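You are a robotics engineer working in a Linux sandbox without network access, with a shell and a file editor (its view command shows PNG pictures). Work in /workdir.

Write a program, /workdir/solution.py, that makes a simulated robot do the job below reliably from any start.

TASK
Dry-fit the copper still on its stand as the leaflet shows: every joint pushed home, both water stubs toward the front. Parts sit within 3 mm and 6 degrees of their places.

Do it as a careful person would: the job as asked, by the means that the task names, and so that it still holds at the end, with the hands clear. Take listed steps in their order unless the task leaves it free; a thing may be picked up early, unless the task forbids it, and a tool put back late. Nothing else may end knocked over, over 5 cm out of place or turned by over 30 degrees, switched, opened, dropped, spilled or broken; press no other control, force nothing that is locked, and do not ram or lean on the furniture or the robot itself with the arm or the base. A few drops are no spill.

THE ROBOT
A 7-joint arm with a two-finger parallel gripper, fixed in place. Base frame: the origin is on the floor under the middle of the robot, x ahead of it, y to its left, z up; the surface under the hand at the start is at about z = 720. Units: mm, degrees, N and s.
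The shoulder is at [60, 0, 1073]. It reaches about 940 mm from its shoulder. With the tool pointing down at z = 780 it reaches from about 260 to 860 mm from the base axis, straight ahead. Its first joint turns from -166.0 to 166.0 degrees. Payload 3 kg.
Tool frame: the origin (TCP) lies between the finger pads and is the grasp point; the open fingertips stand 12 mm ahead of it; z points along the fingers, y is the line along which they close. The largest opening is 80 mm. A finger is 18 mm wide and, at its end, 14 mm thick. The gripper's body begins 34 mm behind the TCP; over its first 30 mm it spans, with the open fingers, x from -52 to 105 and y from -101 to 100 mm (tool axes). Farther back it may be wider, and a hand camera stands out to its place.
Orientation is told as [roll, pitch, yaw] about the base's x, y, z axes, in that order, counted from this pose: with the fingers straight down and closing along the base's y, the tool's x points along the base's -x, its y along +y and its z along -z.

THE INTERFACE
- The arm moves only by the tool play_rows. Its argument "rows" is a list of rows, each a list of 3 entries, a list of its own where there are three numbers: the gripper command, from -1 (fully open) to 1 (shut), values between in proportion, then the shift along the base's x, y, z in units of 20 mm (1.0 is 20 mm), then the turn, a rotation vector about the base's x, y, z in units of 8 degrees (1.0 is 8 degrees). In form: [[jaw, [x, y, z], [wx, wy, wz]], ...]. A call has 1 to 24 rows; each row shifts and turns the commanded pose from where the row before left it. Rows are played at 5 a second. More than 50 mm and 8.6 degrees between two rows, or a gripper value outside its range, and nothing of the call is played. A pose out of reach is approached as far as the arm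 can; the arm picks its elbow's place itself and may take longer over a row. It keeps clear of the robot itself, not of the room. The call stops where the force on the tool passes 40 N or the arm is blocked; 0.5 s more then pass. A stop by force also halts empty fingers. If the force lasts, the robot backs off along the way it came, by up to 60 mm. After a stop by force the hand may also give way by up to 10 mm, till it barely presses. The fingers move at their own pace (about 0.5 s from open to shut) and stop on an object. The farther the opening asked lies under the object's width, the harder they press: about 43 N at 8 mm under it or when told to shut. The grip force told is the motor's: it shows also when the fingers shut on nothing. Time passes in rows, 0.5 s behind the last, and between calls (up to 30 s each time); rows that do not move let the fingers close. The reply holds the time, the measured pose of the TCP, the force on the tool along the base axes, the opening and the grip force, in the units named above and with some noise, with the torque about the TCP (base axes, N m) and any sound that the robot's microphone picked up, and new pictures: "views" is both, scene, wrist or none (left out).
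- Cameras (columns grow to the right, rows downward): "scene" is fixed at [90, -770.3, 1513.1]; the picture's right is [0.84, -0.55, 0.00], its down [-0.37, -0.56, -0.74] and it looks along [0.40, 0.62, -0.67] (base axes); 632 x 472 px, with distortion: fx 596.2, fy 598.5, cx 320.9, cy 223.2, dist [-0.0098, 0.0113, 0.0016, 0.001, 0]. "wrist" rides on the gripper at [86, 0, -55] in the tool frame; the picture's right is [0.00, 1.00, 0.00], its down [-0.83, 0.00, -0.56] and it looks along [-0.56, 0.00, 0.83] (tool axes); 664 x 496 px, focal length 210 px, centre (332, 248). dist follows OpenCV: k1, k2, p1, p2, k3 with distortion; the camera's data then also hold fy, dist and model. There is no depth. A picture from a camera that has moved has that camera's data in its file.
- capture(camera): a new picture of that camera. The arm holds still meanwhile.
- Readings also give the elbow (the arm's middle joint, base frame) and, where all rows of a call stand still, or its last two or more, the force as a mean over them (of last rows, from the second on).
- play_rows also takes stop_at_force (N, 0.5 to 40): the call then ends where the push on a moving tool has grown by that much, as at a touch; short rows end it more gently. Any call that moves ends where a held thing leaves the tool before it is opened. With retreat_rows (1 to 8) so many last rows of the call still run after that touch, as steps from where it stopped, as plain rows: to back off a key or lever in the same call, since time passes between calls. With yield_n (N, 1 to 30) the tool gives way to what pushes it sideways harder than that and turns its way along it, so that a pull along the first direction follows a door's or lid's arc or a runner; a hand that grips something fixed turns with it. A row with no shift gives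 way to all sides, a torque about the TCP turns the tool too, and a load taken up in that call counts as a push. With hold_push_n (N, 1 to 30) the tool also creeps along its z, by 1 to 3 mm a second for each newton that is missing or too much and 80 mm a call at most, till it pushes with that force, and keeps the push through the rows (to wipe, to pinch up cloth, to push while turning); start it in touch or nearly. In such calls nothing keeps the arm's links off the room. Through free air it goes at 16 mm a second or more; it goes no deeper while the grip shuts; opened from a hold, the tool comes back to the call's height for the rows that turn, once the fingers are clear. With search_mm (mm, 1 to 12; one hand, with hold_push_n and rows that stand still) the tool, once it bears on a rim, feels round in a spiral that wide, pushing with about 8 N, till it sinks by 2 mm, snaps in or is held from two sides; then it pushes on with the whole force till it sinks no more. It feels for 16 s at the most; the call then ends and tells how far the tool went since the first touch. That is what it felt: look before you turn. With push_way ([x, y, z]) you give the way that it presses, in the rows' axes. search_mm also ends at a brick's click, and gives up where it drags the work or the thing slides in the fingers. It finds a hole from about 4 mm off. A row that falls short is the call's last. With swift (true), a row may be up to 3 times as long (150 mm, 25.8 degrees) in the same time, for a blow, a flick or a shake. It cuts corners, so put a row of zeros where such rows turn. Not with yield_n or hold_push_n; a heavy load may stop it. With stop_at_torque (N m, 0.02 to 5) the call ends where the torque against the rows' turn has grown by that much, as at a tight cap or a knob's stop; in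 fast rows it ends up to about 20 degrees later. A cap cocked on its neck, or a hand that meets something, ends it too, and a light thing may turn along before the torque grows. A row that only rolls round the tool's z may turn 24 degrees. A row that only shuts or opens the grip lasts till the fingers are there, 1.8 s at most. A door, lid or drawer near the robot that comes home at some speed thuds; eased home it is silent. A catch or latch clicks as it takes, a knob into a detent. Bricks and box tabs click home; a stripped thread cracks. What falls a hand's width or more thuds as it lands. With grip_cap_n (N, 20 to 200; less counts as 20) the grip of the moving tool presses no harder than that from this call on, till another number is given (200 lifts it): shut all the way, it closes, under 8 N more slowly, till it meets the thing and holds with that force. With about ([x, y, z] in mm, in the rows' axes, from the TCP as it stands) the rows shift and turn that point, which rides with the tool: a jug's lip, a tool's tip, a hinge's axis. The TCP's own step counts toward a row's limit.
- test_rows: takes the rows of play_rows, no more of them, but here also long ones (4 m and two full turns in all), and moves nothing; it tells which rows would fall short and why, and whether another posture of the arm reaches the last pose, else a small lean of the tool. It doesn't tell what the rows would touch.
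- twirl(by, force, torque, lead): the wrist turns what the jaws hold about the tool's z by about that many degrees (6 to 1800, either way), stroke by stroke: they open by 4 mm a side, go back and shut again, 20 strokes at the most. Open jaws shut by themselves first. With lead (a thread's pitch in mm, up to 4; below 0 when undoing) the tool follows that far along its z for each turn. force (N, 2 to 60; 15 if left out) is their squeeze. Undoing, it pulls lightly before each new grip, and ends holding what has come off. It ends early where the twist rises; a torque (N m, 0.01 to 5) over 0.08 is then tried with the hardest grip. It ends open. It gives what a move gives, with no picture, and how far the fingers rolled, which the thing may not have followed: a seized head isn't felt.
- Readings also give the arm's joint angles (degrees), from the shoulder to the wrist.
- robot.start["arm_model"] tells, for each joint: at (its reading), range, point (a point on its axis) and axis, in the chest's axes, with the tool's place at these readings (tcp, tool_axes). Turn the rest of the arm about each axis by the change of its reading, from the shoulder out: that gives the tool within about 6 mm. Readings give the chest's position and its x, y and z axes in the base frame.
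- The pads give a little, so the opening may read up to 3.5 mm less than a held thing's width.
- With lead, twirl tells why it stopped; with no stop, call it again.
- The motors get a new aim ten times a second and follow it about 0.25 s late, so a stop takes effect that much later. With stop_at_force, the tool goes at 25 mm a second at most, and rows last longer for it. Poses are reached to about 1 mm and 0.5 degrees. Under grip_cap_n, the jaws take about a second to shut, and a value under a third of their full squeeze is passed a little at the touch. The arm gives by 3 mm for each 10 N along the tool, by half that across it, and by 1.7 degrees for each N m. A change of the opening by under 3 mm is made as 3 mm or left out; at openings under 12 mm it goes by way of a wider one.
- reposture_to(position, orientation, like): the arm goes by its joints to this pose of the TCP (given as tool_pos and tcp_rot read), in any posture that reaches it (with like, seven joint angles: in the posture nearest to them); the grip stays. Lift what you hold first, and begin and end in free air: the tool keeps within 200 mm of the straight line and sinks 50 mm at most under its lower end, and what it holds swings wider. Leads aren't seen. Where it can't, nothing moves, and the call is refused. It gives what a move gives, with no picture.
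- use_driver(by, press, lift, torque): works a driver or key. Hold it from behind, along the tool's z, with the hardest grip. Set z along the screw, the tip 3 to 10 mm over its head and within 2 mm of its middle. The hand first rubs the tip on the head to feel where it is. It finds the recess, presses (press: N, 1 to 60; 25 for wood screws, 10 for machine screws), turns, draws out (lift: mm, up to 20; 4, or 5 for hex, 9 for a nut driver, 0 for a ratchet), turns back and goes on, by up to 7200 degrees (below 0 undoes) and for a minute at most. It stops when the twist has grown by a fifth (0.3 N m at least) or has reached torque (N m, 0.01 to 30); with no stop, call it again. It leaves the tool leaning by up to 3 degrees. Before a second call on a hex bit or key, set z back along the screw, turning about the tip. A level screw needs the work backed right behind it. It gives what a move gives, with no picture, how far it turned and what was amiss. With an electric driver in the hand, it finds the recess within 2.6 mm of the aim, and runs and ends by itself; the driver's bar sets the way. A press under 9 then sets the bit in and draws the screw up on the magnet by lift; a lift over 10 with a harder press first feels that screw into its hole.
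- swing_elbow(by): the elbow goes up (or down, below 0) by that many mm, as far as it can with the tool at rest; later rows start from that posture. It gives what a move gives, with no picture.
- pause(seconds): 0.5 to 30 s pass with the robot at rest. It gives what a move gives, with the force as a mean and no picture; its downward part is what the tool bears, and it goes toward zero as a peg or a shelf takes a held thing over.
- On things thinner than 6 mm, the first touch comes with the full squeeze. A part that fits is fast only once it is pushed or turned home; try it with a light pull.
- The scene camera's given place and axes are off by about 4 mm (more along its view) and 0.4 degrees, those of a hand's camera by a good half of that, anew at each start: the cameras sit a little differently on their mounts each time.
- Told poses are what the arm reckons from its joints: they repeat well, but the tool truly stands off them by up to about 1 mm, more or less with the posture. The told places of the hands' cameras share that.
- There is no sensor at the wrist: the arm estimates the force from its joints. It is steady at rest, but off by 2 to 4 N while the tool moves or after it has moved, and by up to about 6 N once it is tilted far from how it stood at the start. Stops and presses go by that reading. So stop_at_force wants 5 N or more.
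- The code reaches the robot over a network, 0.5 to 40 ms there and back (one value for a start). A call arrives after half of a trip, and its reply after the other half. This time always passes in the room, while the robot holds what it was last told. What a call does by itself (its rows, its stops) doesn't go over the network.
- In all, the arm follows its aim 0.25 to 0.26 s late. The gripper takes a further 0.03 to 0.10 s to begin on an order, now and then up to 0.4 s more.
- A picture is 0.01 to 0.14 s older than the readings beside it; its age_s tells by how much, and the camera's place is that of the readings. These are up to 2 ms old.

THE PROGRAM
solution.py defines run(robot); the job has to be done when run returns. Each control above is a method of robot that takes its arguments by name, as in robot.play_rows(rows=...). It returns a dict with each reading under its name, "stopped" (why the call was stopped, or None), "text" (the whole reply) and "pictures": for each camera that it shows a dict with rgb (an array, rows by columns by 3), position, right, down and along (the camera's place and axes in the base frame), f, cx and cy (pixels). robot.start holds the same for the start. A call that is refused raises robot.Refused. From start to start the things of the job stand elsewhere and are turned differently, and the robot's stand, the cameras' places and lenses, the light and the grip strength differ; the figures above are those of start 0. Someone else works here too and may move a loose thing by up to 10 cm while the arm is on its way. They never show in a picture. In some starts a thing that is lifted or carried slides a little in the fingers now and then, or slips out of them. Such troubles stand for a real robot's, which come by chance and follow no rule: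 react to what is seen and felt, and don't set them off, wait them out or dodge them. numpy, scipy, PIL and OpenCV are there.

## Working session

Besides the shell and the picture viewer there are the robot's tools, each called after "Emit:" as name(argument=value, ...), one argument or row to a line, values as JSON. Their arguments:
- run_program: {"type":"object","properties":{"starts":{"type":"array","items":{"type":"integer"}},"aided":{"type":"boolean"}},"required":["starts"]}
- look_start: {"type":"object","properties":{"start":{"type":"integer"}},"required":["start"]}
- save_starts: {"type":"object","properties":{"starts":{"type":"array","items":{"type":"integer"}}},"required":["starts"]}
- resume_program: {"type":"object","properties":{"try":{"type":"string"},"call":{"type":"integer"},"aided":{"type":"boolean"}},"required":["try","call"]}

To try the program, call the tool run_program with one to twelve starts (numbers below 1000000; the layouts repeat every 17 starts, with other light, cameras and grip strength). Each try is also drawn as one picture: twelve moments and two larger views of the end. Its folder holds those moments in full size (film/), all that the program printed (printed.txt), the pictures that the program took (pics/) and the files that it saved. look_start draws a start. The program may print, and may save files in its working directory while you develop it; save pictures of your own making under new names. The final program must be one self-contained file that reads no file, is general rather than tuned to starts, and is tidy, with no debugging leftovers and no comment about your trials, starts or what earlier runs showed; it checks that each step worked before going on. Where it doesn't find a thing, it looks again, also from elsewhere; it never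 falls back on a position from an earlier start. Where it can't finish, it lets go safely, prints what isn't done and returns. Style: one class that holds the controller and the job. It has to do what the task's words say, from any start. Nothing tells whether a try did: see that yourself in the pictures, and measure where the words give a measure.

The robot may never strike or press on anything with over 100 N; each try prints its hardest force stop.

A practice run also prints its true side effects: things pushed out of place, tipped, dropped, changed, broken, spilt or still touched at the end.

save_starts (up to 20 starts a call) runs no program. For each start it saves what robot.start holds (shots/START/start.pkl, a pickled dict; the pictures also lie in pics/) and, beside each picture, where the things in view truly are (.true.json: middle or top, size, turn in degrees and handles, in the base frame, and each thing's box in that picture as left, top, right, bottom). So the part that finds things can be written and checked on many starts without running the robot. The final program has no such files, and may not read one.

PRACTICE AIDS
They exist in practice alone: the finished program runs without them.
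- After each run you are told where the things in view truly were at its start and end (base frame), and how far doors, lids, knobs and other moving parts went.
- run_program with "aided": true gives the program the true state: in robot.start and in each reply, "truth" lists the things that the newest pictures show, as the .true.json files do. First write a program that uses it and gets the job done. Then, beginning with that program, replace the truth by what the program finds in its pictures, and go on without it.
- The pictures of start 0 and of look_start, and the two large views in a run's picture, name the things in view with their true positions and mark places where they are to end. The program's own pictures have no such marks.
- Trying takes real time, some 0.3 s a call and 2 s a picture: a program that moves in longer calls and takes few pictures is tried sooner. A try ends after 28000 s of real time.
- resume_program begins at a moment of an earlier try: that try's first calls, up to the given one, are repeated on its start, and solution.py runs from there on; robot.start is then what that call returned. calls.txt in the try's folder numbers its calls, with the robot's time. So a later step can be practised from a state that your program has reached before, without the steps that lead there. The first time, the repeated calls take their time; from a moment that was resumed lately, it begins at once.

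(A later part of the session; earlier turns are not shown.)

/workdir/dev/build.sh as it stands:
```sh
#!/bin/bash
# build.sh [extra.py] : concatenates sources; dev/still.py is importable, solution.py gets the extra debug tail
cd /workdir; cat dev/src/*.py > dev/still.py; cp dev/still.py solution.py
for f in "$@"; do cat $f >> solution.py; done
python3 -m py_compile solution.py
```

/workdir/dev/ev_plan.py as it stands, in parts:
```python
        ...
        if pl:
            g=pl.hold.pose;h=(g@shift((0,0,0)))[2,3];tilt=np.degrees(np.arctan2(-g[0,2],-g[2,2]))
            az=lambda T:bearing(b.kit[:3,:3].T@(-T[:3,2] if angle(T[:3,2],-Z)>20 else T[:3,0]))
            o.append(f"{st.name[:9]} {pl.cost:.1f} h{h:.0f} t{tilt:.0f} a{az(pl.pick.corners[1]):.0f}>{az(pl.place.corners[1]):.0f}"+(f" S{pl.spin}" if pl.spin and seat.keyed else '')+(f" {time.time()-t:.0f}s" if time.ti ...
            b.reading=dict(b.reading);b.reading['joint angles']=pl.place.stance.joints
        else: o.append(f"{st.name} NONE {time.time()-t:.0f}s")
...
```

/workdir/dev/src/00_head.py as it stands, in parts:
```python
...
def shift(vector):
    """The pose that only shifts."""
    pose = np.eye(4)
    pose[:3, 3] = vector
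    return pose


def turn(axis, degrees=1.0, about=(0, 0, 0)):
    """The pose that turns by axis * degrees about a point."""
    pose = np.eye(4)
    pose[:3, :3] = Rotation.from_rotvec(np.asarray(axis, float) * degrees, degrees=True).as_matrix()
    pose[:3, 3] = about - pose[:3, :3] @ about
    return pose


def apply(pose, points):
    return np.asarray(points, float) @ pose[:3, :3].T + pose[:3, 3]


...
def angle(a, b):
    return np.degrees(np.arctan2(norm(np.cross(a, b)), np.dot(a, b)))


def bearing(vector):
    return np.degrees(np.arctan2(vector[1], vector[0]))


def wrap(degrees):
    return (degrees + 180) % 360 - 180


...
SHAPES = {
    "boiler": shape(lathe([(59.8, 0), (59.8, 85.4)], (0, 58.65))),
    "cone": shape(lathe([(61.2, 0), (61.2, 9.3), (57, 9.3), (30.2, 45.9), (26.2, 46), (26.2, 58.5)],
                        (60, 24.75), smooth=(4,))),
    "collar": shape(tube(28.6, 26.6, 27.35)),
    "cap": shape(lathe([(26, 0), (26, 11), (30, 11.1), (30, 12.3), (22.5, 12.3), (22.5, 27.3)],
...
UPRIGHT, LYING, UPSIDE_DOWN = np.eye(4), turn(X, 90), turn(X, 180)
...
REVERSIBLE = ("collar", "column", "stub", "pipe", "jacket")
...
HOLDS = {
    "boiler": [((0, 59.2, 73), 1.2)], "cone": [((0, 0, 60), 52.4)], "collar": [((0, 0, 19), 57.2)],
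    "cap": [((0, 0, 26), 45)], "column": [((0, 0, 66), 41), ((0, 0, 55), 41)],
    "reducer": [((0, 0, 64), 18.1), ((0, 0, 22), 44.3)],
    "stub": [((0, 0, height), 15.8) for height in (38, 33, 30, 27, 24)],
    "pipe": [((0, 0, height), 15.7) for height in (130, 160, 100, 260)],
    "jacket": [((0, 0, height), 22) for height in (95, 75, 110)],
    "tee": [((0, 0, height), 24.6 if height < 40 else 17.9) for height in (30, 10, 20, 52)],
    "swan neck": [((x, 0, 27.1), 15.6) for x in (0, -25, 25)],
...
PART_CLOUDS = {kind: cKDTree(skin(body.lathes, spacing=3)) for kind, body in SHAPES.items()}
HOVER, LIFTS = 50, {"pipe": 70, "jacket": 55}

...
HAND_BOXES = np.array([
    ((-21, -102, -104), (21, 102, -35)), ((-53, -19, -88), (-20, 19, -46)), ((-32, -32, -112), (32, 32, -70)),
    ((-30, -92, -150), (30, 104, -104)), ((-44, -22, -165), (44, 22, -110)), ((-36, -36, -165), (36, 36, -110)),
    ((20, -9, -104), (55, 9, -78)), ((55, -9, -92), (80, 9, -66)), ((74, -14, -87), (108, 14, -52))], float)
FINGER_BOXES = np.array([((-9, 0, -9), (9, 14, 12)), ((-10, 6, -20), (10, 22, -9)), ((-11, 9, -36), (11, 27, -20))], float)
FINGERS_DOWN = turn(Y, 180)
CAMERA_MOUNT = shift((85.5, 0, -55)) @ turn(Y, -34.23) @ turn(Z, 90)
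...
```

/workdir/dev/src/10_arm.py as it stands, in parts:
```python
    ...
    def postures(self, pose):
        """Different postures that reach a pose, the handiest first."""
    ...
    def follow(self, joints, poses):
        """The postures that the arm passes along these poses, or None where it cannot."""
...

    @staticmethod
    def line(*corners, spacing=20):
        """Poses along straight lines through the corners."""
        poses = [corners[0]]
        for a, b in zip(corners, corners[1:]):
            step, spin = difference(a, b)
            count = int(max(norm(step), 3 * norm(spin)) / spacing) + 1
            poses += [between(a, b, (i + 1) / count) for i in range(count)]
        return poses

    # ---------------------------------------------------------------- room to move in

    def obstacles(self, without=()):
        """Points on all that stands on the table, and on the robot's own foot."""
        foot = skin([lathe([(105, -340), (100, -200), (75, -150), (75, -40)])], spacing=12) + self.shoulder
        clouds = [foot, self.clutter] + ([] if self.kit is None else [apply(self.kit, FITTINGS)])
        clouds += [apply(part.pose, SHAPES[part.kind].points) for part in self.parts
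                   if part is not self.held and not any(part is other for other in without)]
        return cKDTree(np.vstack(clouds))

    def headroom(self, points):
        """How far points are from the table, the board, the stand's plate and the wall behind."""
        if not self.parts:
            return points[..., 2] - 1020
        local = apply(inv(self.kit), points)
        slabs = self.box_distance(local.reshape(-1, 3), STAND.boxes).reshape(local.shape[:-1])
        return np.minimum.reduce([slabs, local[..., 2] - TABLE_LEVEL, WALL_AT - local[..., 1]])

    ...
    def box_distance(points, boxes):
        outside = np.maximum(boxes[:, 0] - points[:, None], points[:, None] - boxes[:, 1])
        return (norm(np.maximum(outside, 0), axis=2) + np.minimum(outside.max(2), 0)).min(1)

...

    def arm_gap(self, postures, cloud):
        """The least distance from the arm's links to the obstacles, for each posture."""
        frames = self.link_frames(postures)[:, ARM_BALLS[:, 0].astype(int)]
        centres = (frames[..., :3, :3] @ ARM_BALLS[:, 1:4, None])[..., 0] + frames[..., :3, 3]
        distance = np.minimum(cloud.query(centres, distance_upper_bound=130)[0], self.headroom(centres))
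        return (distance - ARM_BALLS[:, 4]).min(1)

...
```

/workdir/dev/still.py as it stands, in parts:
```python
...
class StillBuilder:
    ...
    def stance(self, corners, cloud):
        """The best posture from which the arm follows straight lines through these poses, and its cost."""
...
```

```bash
cd /workdir; python3 - <<'E'
p='/workdir/dev/src/00_head.py';s=open(p).read()
s=s.replace("for height in (30, 10, 20, 52)]","for height in (33, 9, 5, 52, 56)]").replace("for height in (130, 160, 100, 260)]","for height in (260, 130, 160)]").replace("for height in (38, 33, 30, 27, 24)]","for height in (38, 31, 28, 26, 24)]")
open(p,'w').write(s)
p='/workdir/dev/src/10_arm.py';s=open(p).read()
old=s[s.index('    @staticmethod\n    def finger_boxes'):s.index('    def arm_gap')]
new='''    @staticmethod
    def finger_boxes(opening, shut_to=None):
        """The fingers at an opening, or the space that they sweep as they shut."""
        left = FINGER_BOXES + np.outer((opening if shut_to is None else shut_to, opening), Y / 2)
        return np.concatenate([left, np.sort(left * (1, -1, 1), axis=1)])

    def gap(self, pose, boxes, cloud, floor=True):
        """The least distance from boxes that ride on the tool to the obstacles (35 at most)."""
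        points = apply(inv(pose), cloud.data)
        for axis, (low, high) in enumerate(zip(boxes.min((0, 1)), boxes.max((0, 1)))):
            points = points[(points[:, axis] > low - 35) & (points[:, axis] < high + 35)]
        least = self.box_distance(points, boxes).min(initial=35)
        if floor:
            corners = np.where(BOX_CORNERS[:, None], boxes[:, 1], boxes[:, 0])
            least = min(least, self.headroom(apply(pose, corners)).min())
        return least

'''
s=s.replace(old,new)
open(p,'w').write(s)
p='/workdir/dev/src/00_head.py';s=open(p).read()
s=s.replace("FINGERS_DOWN = ","BOX_CORNERS = np.array(list(product((False, True), repeat=3)))\nFINGERS_DOWN = ")
open(p,'w').write(s)
E
cat > dev/src/40_plan.py <<'E'

    # ---------------------------------------------------------------- planning grasps

    @staticmethod
    def rolled_up(pose):
        """A round part's pose, turned about its axis so that its x axis points as far up as it can."""
        return pose @ turn(Z, bearing(pose[2])) if abs(pose[2, 2]) < 0.7 else pose

    @staticmethod
    def spins(kind, pose):
        """The turns about a part's axis at which a hold is tried."""
        start = round(bearing(pose[2])) if abs(pose[2, 2]) < 0.7 else 0
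        return (0, 180) if kind == "swan neck" else range(start, start + 360, 15)

    @staticmethod
    def holds(kind, axes):
        """The ways to hold a part whose axis has to point these ways in turn, with the least they cost."""
        tilts = (0,) if kind == "boiler" else TILTS
        for (rank, (point, width)), tilt, side, short in product(enumerate(HOLDS[kind]), tilts, (-1, 1), (0, 4, 8)):
            leans = np.array([abs(angle(axis, Z) - tilt) for axis in axes])
            if leans.max() < 95 and (side < 0 or tilt % 180) and (not short or 25 < tilt < 155):
                pose = shift(point) @ turn(Y, side * tilt) @ FINGERS_DOWN @ shift(-short * Z)
                cost = 0.15 * rank + short / 16
                yield Record(cost=cost, least=cost + ((leans / 80) ** 2).sum(), pose=pose, width=width,
                             opening=min(80, width + 22))

    def crowding(self, poses, opening, cloud):
        """A cost for how close the hand comes to things at these poses; infinite where it would touch."""
        hand = fingers = 35
        for pose in poses:
            hand = min(hand, self.gap(pose, HAND_BOXES, cloud))
            fingers = min(fingers, self.gap(pose, self.finger_boxes(opening), cloud)) if hand > 5 else 0
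            if fingers < 1.5:
                return np.inf
        return 4 * max(0, 1 - hand / 22) ** 2 + 2 * max(0, 1 - fingers / 6) ** 2

    def way(self, corners, hold, cloud):
        """A way of the hand through three poses, with the fingers shut at the second, and a first guess of its cost."""
        tool = corners[1]
        cost = self.crowding([tool], hold.opening, cloud) if tool[2, 2] < 0.1 else np.inf
        if np.isfinite(cost):
            sweep = self.gap(tool, self.finger_boxes(hold.opening, hold.width), cloud)
            cost += max(0, 1 - sweep / 3) ** 2 if sweep > 0.7 else np.inf
        lean = (angle(tool[:3, 2], -Z) / 80) ** 2
        return Record(cost=cost + lean, lean=lean, corners=corners, opening=hold.opening, joints=None)

    def work_out(self, way, cloud):
        """Finds the best posture from which the arm follows a way, and the way's whole cost."""
        if way.joints is not None or not np.isfinite(way.cost):
            return
        path = self.line(*way.corners, spacing=25)
        crowding = max(way.cost, way.lean + self.crowding(path, way.opening, cloud))
        way.cost = np.inf
        if np.isfinite(crowding) and all(norm(pose[:3, 3] - 207 * pose[:3, 2] - self.shoulder) < 800 for pose in path):
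            for joints in self.postures(path[0]):
                passed = self.follow(joints, path)
                room = 0 if passed is None else self.arm_gap(passed, cloud).min()
                if room > 10:
                    cost = crowding + 0.4 * max(map(self.awkwardness, passed)) + 3 * max(0, 1 - room / 40) ** 2
                    if cost < way.cost:
                        way.cost, way.joints = cost, joints

    def clears_part(self, kind, grip, hold):
        """Whether the hand can come in and shut on the part with its pads alone touching it."""
        own = PART_CLOUDS[kind]
        return (self.gap(grip, HAND_BOXES, own, False) > 4
                and self.gap(grip, self.finger_boxes(hold.width + 2), own, False) > 0
                and self.gap(grip @ shift(-20 * Z), self.finger_boxes(hold.opening), own, False) > 3)

    def ways_to_pick(self, kind, pose, hold, spins, cloud):
        ways = {}
        for spin in spins:
            grip = turn(Z, spin) @ hold.pose
            tool = pose @ grip
            way = self.way([tool @ shift(-HOVER * Z), tool, shift(LIFTS.get(kind, 35) * Z) @ tool], hold, cloud)
            if np.isfinite(way.cost) and self.clears_part(kind, grip, hold):
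                ways[spin] = way
        return ways

    def ways_to_place(self, seat, hold, spins, cloud):
        tools = {spin: seat.pose @ turn(Z, spin) @ hold.pose for spin in spins}
        ways = {spin: self.way([shift(seat.out * (seat.gates[0] + 12)) @ tool, tool, tool @ shift(-HOVER * Z)], hold, cloud)
                for spin, tool in tools.items()}
        return {spin: way for spin, way in ways.items() if np.isfinite(way.cost)}

    def best_pair(self, picks, places, surcharge, limit, cloud):
        """The cheapest pair of a way to pick and a way to place that costs less than the limit."""
        best = None
        for least, a, b in sorted((picks[a].cost + places[b].cost + surcharge(b - a), a, b) for a, b in product(picks, places)):
            if least + 0.8 >= limit:
                break
            for way in picks[a], places[b]:
                if picks[a].cost + places[b].cost + surcharge(b - a) < limit:
                    self.work_out(way, cloud)
            cost = picks[a].cost + places[b].cost + surcharge(b - a)
            if cost < limit:
                best, limit = Record(cost=cost, pick=picks[a], place=places[b], spin=b - a), cost
        return best

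    def plan(self, part, seat, limit=12.0):
        """The cheapest way to take a part from where it is to a seat, or None."""
        cloud, best = self.obstacles(without=[part]), None
        poses = [part.pose]
        if part.kind in REVERSIBLE:
            poses.append(part.pose @ shift(SHAPES[part.kind].points[:, 2].max() * Z) @ UPSIDE_DOWN)
            poses = [self.rolled_up(pose) for pose in poses if pose[2, 2] > -0.7]
        trials = [(hold, pose) for pose in poses for hold in self.holds(part.kind, (pose[:3, 2], seat.pose[:3, 2]))]

        def surcharge(spin):
            return seat.keyed * (spin != 0) * (1.5 + abs(wrap(spin)) / 60)

        for hold, pose in sorted(trials, key=lambda trial: trial[0].least):
            if hold.least + 0.8 > limit:
                break
            spins = self.spins(part.kind, pose)
            places = self.ways_to_place(seat, hold, spins, cloud)
            picks = self.ways_to_pick(part.kind, pose, hold, spins, cloud) if places else {}
            pair = self.best_pair(picks, places, surcharge, limit - hold.cost, cloud)
            if pair:
                best, limit = pair, pair.cost + hold.cost
                best.cost, best.hold, best.pose = limit, hold, pose
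        return best
E
python3 - <<'E'
p='/workdir/dev/src/00_head.py';s=open(p).read()
s=s.replace("HOVER, LIFTS =","TILTS = (0, 15, 30, 45, 52, 58, 65, 72, 80, 90, 100, 108, 112, 122, 128, 135, 150, 165, 180)\nHOVER, LIFTS =")
open(p,'w').write(s)
p='/workdir/dev/ev_plan.py';s=open(p).read()
s=s.replace("pl.place.stance.joints","pl.place.joints").replace("h=(g@shift((0,0,0)))[2,3]","h=g[2,3]").replace("t{tilt:.0f} a","t{tilt:.0f} s{abs(g[0,3]) if st.kind!='swan neck' else 0:.0f} a")
open(p,'w').write(s)
E
dev/build.sh;export OMP_NUM_THREADS=1; (timeout 550 python3 dev/ev_plan.py 0 4 6 > /tmp/o1 2>&1 &  timeout 550 python3 dev/ev_plan.py 14 15 7 >/tmp/o2 2>&1; wait); cat /tmp/o1 /tmp/o2
```

```text
0 118s boiler 0.6 h73 t-0 s0 a30>-0 | vapour co 0.4 h60 t-0 s0 a45>-0 | collar 0.8 h19 t-0 s0 a180>-15 | cap 0.6 h26 t-0 s0 a-135>-45 | column tu 0.8 h66 t-0 s0 a30>-15 | reducer 0.7 h64 t-0 s0 a75>-0 | riser stu 0.2 h38 t-0 s0 a-60>-0 | condenser 0.6 h260 t-0 s0 a60>-0 | lower tee 6.9 h3 t-108 s8 a-30>-75 S-45 19s | lower wat 3.2 h26 t-72 s8 a90>-25 44s | water jac 2.8 h95 t72 s0 a-45>15 10s | upper tee 2.8 h38 t52 s6 a-88>120 9s | upper wat 4.4 h23 t100 s8 a-100>10 34s | swan neck 4.2 h33 t45 s0 a-16>180
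4 107s boiler 0.8 h73 t-0 s0 a105>-135 | vapour co 0.6 h60 t-0 s0 a23>-165 | collar 0.7 h19 t-0 s0 a-150>-30 | cap 0.6 h26 t-0 s0 a-135>45 | column tu 1.9 h66 t90 s0 a-92>-135 7s | reducer 0.5 h64 t-0 s0 a60>-90 | riser stu 0.3 h38 t-0 s0 a-45>-105 | condenser 0.7 h260 t-0 s0 a60>-105 | lower tee 10.0 h2 t-112 s7 a-45>-60 S-75 15s | lower wat 3.2 h25 t80 s8 a-88>-14 37s | water jac 2.5 h95 t-72 s0 a-15>-15 | upper tee 3.6 h61 t52 s6 a-37>165 14s | upper wat 2.9 h26 t-72 s8 a91>-147 26s | swan neck 0.5 h27 t-0 s0 a16>-0
6 140s boiler 0.6 h73 t-0 s0 a45>-15 | vapour co 0.8 h60 t-0 s0 a9>-165 | collar 0.7 h19 t-0 s0 a180>-150 | cap 0.7 h26 t-0 s0 a60>-135 | column tu 1.4 h66 t80 s0 a-91>0 9s | reducer 0.8 h64 t-0 s0 a74>-45 | riser stu 0.6 h38 t-0 s0 a46>-0 | condenser 0.6 h260 t-0 s0 a60>-0 | lower tee 6.3 h2 t-112 s7 a76>-15 16s | lower wat 4.3 h25 t80 s8 a-88>-14 44s | water jac 2.6 h95 t-72 s0 a-14>-15 7s | upper tee 5.1 h11 t-72 s8 a-100>-68 S45 20s | upper wat 3.0 h24 t90 s4 a-92>-0 41s | swan neck 1.1 h27 t15 s0 a1>-0
14 131s boiler 0.8 h73 t-0 s0 a75>-75 | vapour co 0.6 h60 t-0 s0 a-30>180 | collar 0.6 h19 t-0 s0 a15>-150 | cap 0.2 h26 t-0 s0 a-150>-135 | column tu 2.1 h66 t90 s0 a-92>-30 8s | reducer 0.7 h64 t-0 s0 a59>-15 | riser stu 0.2 h38 t-0 s0 a-30>-15 | condenser 0.6 h260 t-0 s0 a60>-30 | lower tee 6.8 h3 t-108 s8 a-30>-75 S-45 19s | lower wat 3.0 h25 t80 s4 a-90>-14 45s | water jac 2.5 h97 t-65 s4 a-60>-15 6s | upper tee 4.8 h63 t-30 s4 a-42>90 22s | upper wat 2.8 h25 t-80 s4 a-91>-161 29s | swan neck 0.3 h27 t-0 s0 a20>-0
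15 98s boiler 0.6 h73 t-0 s0 a30>-90 | vapour co 0.7 h60 t-0 s0 a54>180 | collar 0.8 h19 t-0 s0 a180>-15 | cap 0.4 h26 t-0 s0 a-30>-135 | column tu 0.3 h66 t-0 s0 a-105>-105 | reducer 0.8 h64 t-0 s0 a119>-90 | riser stu 0.1 h38 t-0 s0 a-105>-90 | condenser 0.7 h260 t-0 s0 a60>-90 | lower tee 6.8 h3 t-108 s8 a-29>-75 S-45 17s | lower wat 3.1 h25 t80 s8 a-89>-14 38s | water jac 2.6 h97 t-65 s4 a-46>-60 | upper tee 5.6 h9 t-90 s4 a178>6 S-60 10s | upper wat 2.7 h25 t-80 s4 a-91>-161 27s | swan neck 1.1 h27 t-0 s0 a-153>-0
7 144s boiler 0.8 h73 t-0 s0 a2>-150 | vapour co 0.6 h60 t-0 s0 a-30>-180 | collar 0.6 h19 t-0 s0 a-180>-120 | cap 0.2 h26 t-0 s0 a-135>-135 | column tu 2.5 h66 t90 s8 a-90>0 13s | reducer 0.8 h64 t-0 s0 a60>0 | riser stu 0.1 h38 t-0 s0 a-75>0 | condenser 0.3 h260 t-0 s0 a45>0 | lower tee 8.7 h2 t-112 s7 a-30>-75 S-45 15s | lower wat 3.0 h25 t80 s4 a-90>-14 52s | water jac 2.6 h97 t-65 s4 a-45>-15 6s | upper tee 3.7 h61 t52 s6 a-30>150 22s | upper wat 2.5 h25 t-80 s4 a-90>-161 35s | swan neck 0.4 h27 t-0 s0 a0>0
```

```bash
cd /workdir; ls dev dev/src; wc -l dev/src/*; cat dev/build.sh
```

```text
dev:
base.py
build.sh
cache
cal0.pkl
cam.py
dims.py
ev_find.py
ev_plan.py
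fit0.py
kin.py
leaflet.png
src
still.py
t_survey.py
util.py

dev/src:
00_head.py
10_arm.py
20_see.py
30_kit.py
35_parts.py
40_plan.py
  246 dev/src/00_head.py
  272 dev/src/10_arm.py
  209 dev/src/20_see.py
   75 dev/src/30_kit.py
  153 dev/src/35_parts.py
  122 dev/src/40_plan.py
 1077 total
#!/bin/bash
# build.sh [extra.py] : concatenates sources; dev/still.py is importable, solution.py gets the extra debug tail
cd /workdir; cat dev/src/*.py > dev/still.py; cp dev/still.py solution.py
for f in "$@"; do cat $f >> solution.py; done
python3 -m py_compile solution.py
```

```bash
cd /workdir; cat dev/src/00_head.py
```

```text
"""Dry-fits the copper table still on its stand, in the order of the leaflet.

The wrist camera is calibrated on the stand, and every part is found and measured by fitting its
outline to the pictures. Grasps and paths are planned against a model of the arm and the table.
Lengths are in mm, angles in degrees; a pose is a 4 x 4 matrix in the robot's base frame.
"""
from itertools import product
from types import SimpleNamespace as Record

import cv2
import numpy as np
from numpy.linalg import inv, norm
from scipy.spatial import cKDTree
from scipy.spatial.transform import Rotation

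X, Y, Z = np.eye(3)


def shift(vector):
    """The pose that only shifts."""
    pose = np.eye(4)
    pose[:3, 3] = vector
    return pose


def turn(axis, degrees=1.0, about=(0, 0, 0)):
    """The pose that turns by axis * degrees about a point."""
    pose = np.eye(4)
    pose[:3, :3] = Rotation.from_rotvec(np.asarray(axis, float) * degrees, degrees=True).as_matrix()
    pose[:3, 3] = about - pose[:3, :3] @ about
    return pose


def apply(pose, points):
    return np.asarray(points, float) @ pose[:3, :3].T + pose[:3, 3]


def difference(a, b):
    """The shift and the rotation vector that lead from pose a to pose b."""
    return b[:3, 3] - a[:3, 3], Rotation.from_matrix(b[:3, :3] @ a[:3, :3].T).as_rotvec(degrees=True)


def moved(pose, step, spin):
    """The pose shifted by step and turned about its own origin by the rotation vector spin."""
    return shift(step) @ turn(spin, about=pose[:3, 3]) @ pose


def between(a, b, share):
    step, spin = difference(a, b)
    return moved(a, step * share, spin * share)


def angle(a, b):
    return np.degrees(np.arctan2(norm(np.cross(a, b)), np.dot(a, b)))


def bearing(vector):
    return np.degrees(np.arctan2(vector[1], vector[0]))


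def wrap(degrees):
    return (degrees + 180) % 360 - 180


def lathe(profile, bores=(0, 0), smooth=(), frame=np.eye(4)):
    """A turned shell: its (radius, height) corners, its end bores and the corners that show no edge."""
    return Record(profile=np.array(profile, float), bores=bores, smooth=smooth, frame=frame)


def tube(radius, length, bore):
    return lathe([(radius, 0), (radius, length)], (bore, bore))


def skin(lathes, grow=0.0, spacing=5):
    """Points spread over turned shells, `grow` mm outside their surface."""
    points = []
    for shell in lathes:
        profile = shell.profile + (grow, 0)
        profile[[0, -1], 1] += -grow, grow
        for a, b in zip(profile, profile[1:]):
            for radius, height in np.linspace(a, b, int(norm(b - a) / spacing) + 2):
                around = np.linspace(0, 2 * np.pi, 4 * int(1.6 * radius / spacing + 2), endpoint=False)
                ring = np.c_[radius * np.cos(around), radius * np.sin(around), 0 * around + height]
                points.append(apply(shell.frame, ring))
    return np.vstack(points)


def shape(*lathes, boxes=()):
    """A body made of turned shells and boxes."""
    return Record(lathes=lathes, boxes=np.array(boxes, float).reshape(-1, 2, 3), points=skin(lathes))


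# The parts, each with its origin in the middle of its foot.
ALONG_X = turn(Y, 90)
BRANCH = shift((0, 0, 29)) @ ALONG_X
SHAPES = {
    "boiler": shape(lathe([(59.8, 0), (59.8, 85.4)], (0, 58.65))),
    "cone": shape(lathe([(61.2, 0), (61.2, 9.3), (57, 9.3), (30.2, 45.9), (26.2, 46), (26.2, 58.5)],
                        (60, 24.75), smooth=(4,))),
    "collar": shape(tube(28.6, 26.6, 27.35)),
    "cap": shape(lathe([(26, 0), (26, 11), (30, 11.1), (30, 12.3), (22.5, 12.3), (22.5, 27.3)],
                       (24.8, 21.3), smooth=(1, 2, 4))),
    "column": shape(tube(20.5, 80.3, 19.2)),
    "reducer": shape(lathe([(22.15, 0), (22.15, 31.4), (10.7, 49), (9.05, 50.7), (9.05, 68)],
                           (20.8, 7.75), smooth=(2,))),
    "stub": shape(tube(7.9, 46, 6.9)),
    "pipe": shape(tube(7.85, 273.9, 6.9)),
    "jacket": shape(tube(11, 120, 10.15)),
    "tee": shape(lathe([(12.3, 0), (12.3, 40), (8.95, 44), (8.95, 57.7)], (10.95, 7.9), smooth=(1, 2)),
                 lathe([(8.95, 11), (8.95, 26.7)], (0, 7.9), smooth=(0,), frame=BRANCH)),
    "swan neck": shape(
        lathe([(9, -66), (9, -50), (7.8, -49.9), (7.8, 49.9), (9, 50), (9, 66)], smooth=(0, 2, 3, 5),
              frame=shift((0, 0, 27.1)) @ ALONG_X),
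        *[lathe([(9.1, 0), (9.1, 16)], (7.9, 0), smooth=(1,), frame=shift((x, 0, 0))) for x in (-75, 75)],
        *[lathe([(8, -8), (8, 8)], smooth=(0, 1), frame=shift((73 * side, 0, 24.5)) @ turn(Y, -45 * side))
          for side in (-1, 1)]),
}

KIT = ("boiler", "cone", "collar", "cap", "column", "reducer", "stub", "pipe", "tee", "stub", "jacket", "tee", "stub",
       "swan neck")
SEARCH_ORDER = ("boiler", "cone", "swan neck", "cap", "reducer", "collar", "column", "pipe", "jacket", "stub", "tee")
FOUND, SURE = 1.15, 1.55

# How each part can rest, and the steps in which it is tried turned about the vertical.
UPRIGHT, LYING, UPSIDE_DOWN = np.eye(4), turn(X, 90), turn(X, 180)
RESTS = {
    "boiler": [(UPRIGHT, [0]), (turn(X, 9), range(0, 360, 45))],
    "cone": [(UPRIGHT, [0]), (turn(X, 9), range(0, 360, 45))],
    "collar": [(UPRIGHT, [0]), (LYING, range(0, 180, 15))],
    "cap": [(UPRIGHT, [0]), (UPSIDE_DOWN, [0])],
    "column": [(UPRIGHT, [0]), (LYING, range(0, 180, 10))],
    "reducer": [(UPRIGHT, [0]), (LYING, range(0, 360, 15))],
    "stub": [(UPRIGHT, [0]), (LYING, range(0, 180, 15))],
    "pipe": [(UPRIGHT, [0]), (LYING, range(0, 180, 3))],
    "jacket": [(UPRIGHT, [0]), (LYING, range(0, 180, 6))],
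    "tee": [(UPRIGHT, range(0, 360, 20)), (UPSIDE_DOWN, range(0, 360, 20))] + [
        (LYING @ turn(Z, roll), range(0, 360, 15)) for roll in (-10, 35, 70, 110, 145, 190)],
    "swan neck": [(UPRIGHT, range(0, 180, 5)), (turn(Y, 4.6), range(0, 360, 5)), (LYING, range(0, 360, 5))],
}
REVERSIBLE = ("collar", "column", "stub", "pipe", "jacket")

# Where each part can be gripped, the best place first: a point of the part and the width there.
HOLDS = {
    "boiler": [((0, 59.2, 73), 1.2)], "cone": [((0, 0, 60), 52.4)], "collar": [((0, 0, 19), 57.2)],
    "cap": [((0, 0, 26), 45)], "column": [((0, 0, 66), 41), ((0, 0, 55), 41)],
    "reducer": [((0, 0, 64), 18.1), ((0, 0, 22), 44.3)],
    "stub": [((0, 0, height), 15.8) for height in (38, 31, 28, 26, 24)],
    "pipe": [((0, 0, height), 15.7) for height in (260, 130, 160)],
    "jacket": [((0, 0, height), 22) for height in (95, 75, 110)],
    "tee": [((0, 0, height), 24.6 if height < 40 else 17.9) for height in (33, 9, 5, 52, 56)],
    "swan neck": [((x, 0, 27.1), 15.6) for x in (0, -25, 25)],
}


def template(body, count=120):
    """Points just inside a body and points in the air round it."""
    inside, outside = skin(body.lathes, -2, 3), skin(body.lathes, 7, 4)
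    outside = outside[cKDTree(body.points).query(outside)[0] > 6]
    return [np.random.default_rng(0).permutation(points)[:count] for points in (inside, outside)]


TEMPLATES = {kind: template(body) for kind, body in SHAPES.items()}
PART_CLOUDS = {kind: cKDTree(skin(body.lathes, spacing=3)) for kind, body in SHAPES.items()}
TILTS = (0, 15, 30, 45, 52, 58, 65, 72, 80, 90, 100, 108, 112, 122, 128, 135, 150, 165, 180)
HOVER, LIFTS = 50, {"pipe": 70, "jacket": 55}

# The kit's frame lies on the board under the middle of the stand; x runs from the boiler to the
# condenser and y to the back.
BOILER_AT, SOCKET_AT = np.array([-55.0, 0, 0]), np.array([95.0, 0, 0])
BOARD, PLATE = ((-420, -185, -12), (420, 115, 0)), ((-140, -75, 0), (140, 75, 10))
TABLE_LEVEL, WALL_AT = -12, 430
SOCKET = shape(lathe([(14, 10), (14, 80.4)], (0, 9.05), frame=shift(SOCKET_AT)))
STAND = shape(*SOCKET.lathes, boxes=[PLATE, BOARD])
PINS = shape(*[lathe([(5, 10), (5, 14), (2, 21.5)], smooth=(0, 1), frame=shift(BOILER_AT) @ turn(Z, way) @ shift(65.4 * X))
               for way in (30, 150, 270)])
PEGS = shape(*[lathe([(radius, 0), (radius, height), (0.1, height + 0.1)], frame=shift((x, y, 0)))
               for x, y, radius, height in ((215, 70, 19, 14), (-215, -120, 20, 12), (290, -10, 10, 16), (370, -5, 6.5, 12),
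                                            (210, -10, 7, 14), (295, 75, 6.5, 50), (370, 75, 9.5, 30), (-75, -140, 7, 8),
                                            (75, -140, 7, 8))])
CRADLES, CRADLE_LEVEL = np.array([(240, -100, 0), (310, -100, 0)], float), 8
CHOCKS = np.array([at + (x, side * y, z) for at in CRADLES for x, side, y, z in
                   product((-11.5, -8.5, 8.5, 11.5), (-1, 1), (11, 14, 17), (2, 5, 8, 11, 14))])
FITTINGS = np.vstack([SOCKET.points, PINS.points, PEGS.points, CHOCKS])
SPACE_CORNER, SPACE_CELLS, CELL = np.array([-612, -300, TABLE_LEVEL]), (408, 240, 50), 3

# The leaflet's steps: the part, the earlier step that carries it (None: the stand), its place on that,
# and how far above its seat it meets a rim.
TO_FRONT = turn(Z, -90)
STEPS = [Record(name=name, kind=kind, base=base, place=place, gates=gates) for name, kind, base, place, gates in (
    ("boiler", "boiler", None, shift(BOILER_AT + 10 * Z), (12,)),
    ("vapour cone", "cone", 0, shift(77 * Z), (8.4,)),
    ("collar", "collar", 1, shift(46 * Z), (12.5,)),
    ("cap", "cap", 2, shift(15.6 * Z), (11,)),
    ("column tube", "column", 3, shift(12 * Z), (15.3,)),
    ("reducer", "reducer", 4, shift(52.3 * Z), (28,)),
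    ("riser stub", "stub", 5, shift(55 * Z), (13,)),
    ("condenser pipe", "pipe", None, shift(SOCKET_AT + 40 * Z), (40.4,)),
    ("lower tee", "tee", 7, shift(98.1 * Z) @ UPSIDE_DOWN, (233.5,)),
    ("lower water stub", "stub", 8, BRANCH @ shift(13.7 * Z), (13,)),
    ("water jacket", "jacket", 7, shift(79.1 * Z), (194.8, 19)),
    ("upper tee", "tee", 7, shift(180.1 * Z), (93.8, 51, 19)),
    ("upper water stub", "stub", 11, BRANCH @ shift(13.7 * Z), (13,)),
    ("swan neck", "swan neck", 6, shift((75, 0, 33)), (13,)))]

# The arm: modified Denavit-Hartenberg rows (a, d, alpha, sign and offset of the reading).
LINKS = ((0, 0, 0, 1, 0), (0, 0, -90, 1, 0), (0, 316, 90, 1, 0), (82.5, 0, 90, -1, 0),
         (-82.5, 384, -90, 1, 0), (0, 0, 90, -1, 180), (88, 0, 90, 1, 0))
FLANGE = shift((0, 0, 207)) @ turn(Z, 180)
JOINT_RANGE = np.array([(-145, 145), (-85, 85), (-145, 145), (38, 166), (-145, 145), (-20, 140), (-191, 101)], float)
EASY_POSTURE = np.array([0, 0, 0, 115, 0, 65, -45.0])
ARM_BALLS = np.array([  # link, centre and radius
    (2, 0, 0, -150, 62), (2, 0, 0, -80, 62), (2, 82, 60, 0, 60), (3, 0, 0, 0, 60), (3, 0, 0, 60, 60),
    (3, -82, 70, 0, 62), (4, 0, 0, -250, 62), (4, 0, 20, -200, 60), (4, 0, 70, -150, 42), (4, 0, 85, -100, 38),
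    (4, 0, 90, -50, 40), (4, 0, 80, 0, 54), (4, 0, 35, 0, 56), (5, 0, 0, 8, 56), (5, 45, 5, 0, 52),
    (5, 88, 38, 0, 48), (5, 88, 5, 0, 48), (5, 88, -25, 0, 48)], float)
HAND_BOXES = np.array([
    ((-21, -102, -104), (21, 102, -35)), ((-53, -19, -88), (-20, 19, -46)), ((-32, -32, -112), (32, 32, -70)),
    ((-30, -92, -150), (30, 104, -104)), ((-44, -22, -165), (44, 22, -110)), ((-36, -36, -165), (36, 36, -110)),
    ((20, -9, -104), (55, 9, -78)), ((55, -9, -92), (80, 9, -66)), ((74, -14, -87), (108, 14, -52))], float)
FINGER_BOXES = np.array([((-9, 0, -9), (9, 14, 12)), ((-10, 6, -20), (10, 22, -9)), ((-11, 9, -36), (11, 27, -20))], float)
BOX_CORNERS = np.array(list(product((False, True), repeat=3)))
FINGERS_DOWN = turn(Y, 180)
CAMERA_MOUNT = shift((85.5, 0, -55)) @ turn(Y, -34.23) @ turn(Z, 90)


class Setback(Exception):
    """A step did not work out."""


class StillBuilder:
    """The controller and the job."""

    def __init__(self, robot):
        self.robot = robot
        self.reading = robot.start
        self.aim = self.tool
        self.opening = 80.0
        model = robot.start["arm_model"]
        self.shoulder = np.add(robot.start["chest position"], model["point"][0])
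        self.mount = CAMERA_MOUNT
        self.kit = None
        self.parts = []
        self.held = None
        self.tones = {}
        self.log = []  #D
        self.clutter = np.zeros((0, 3))
```

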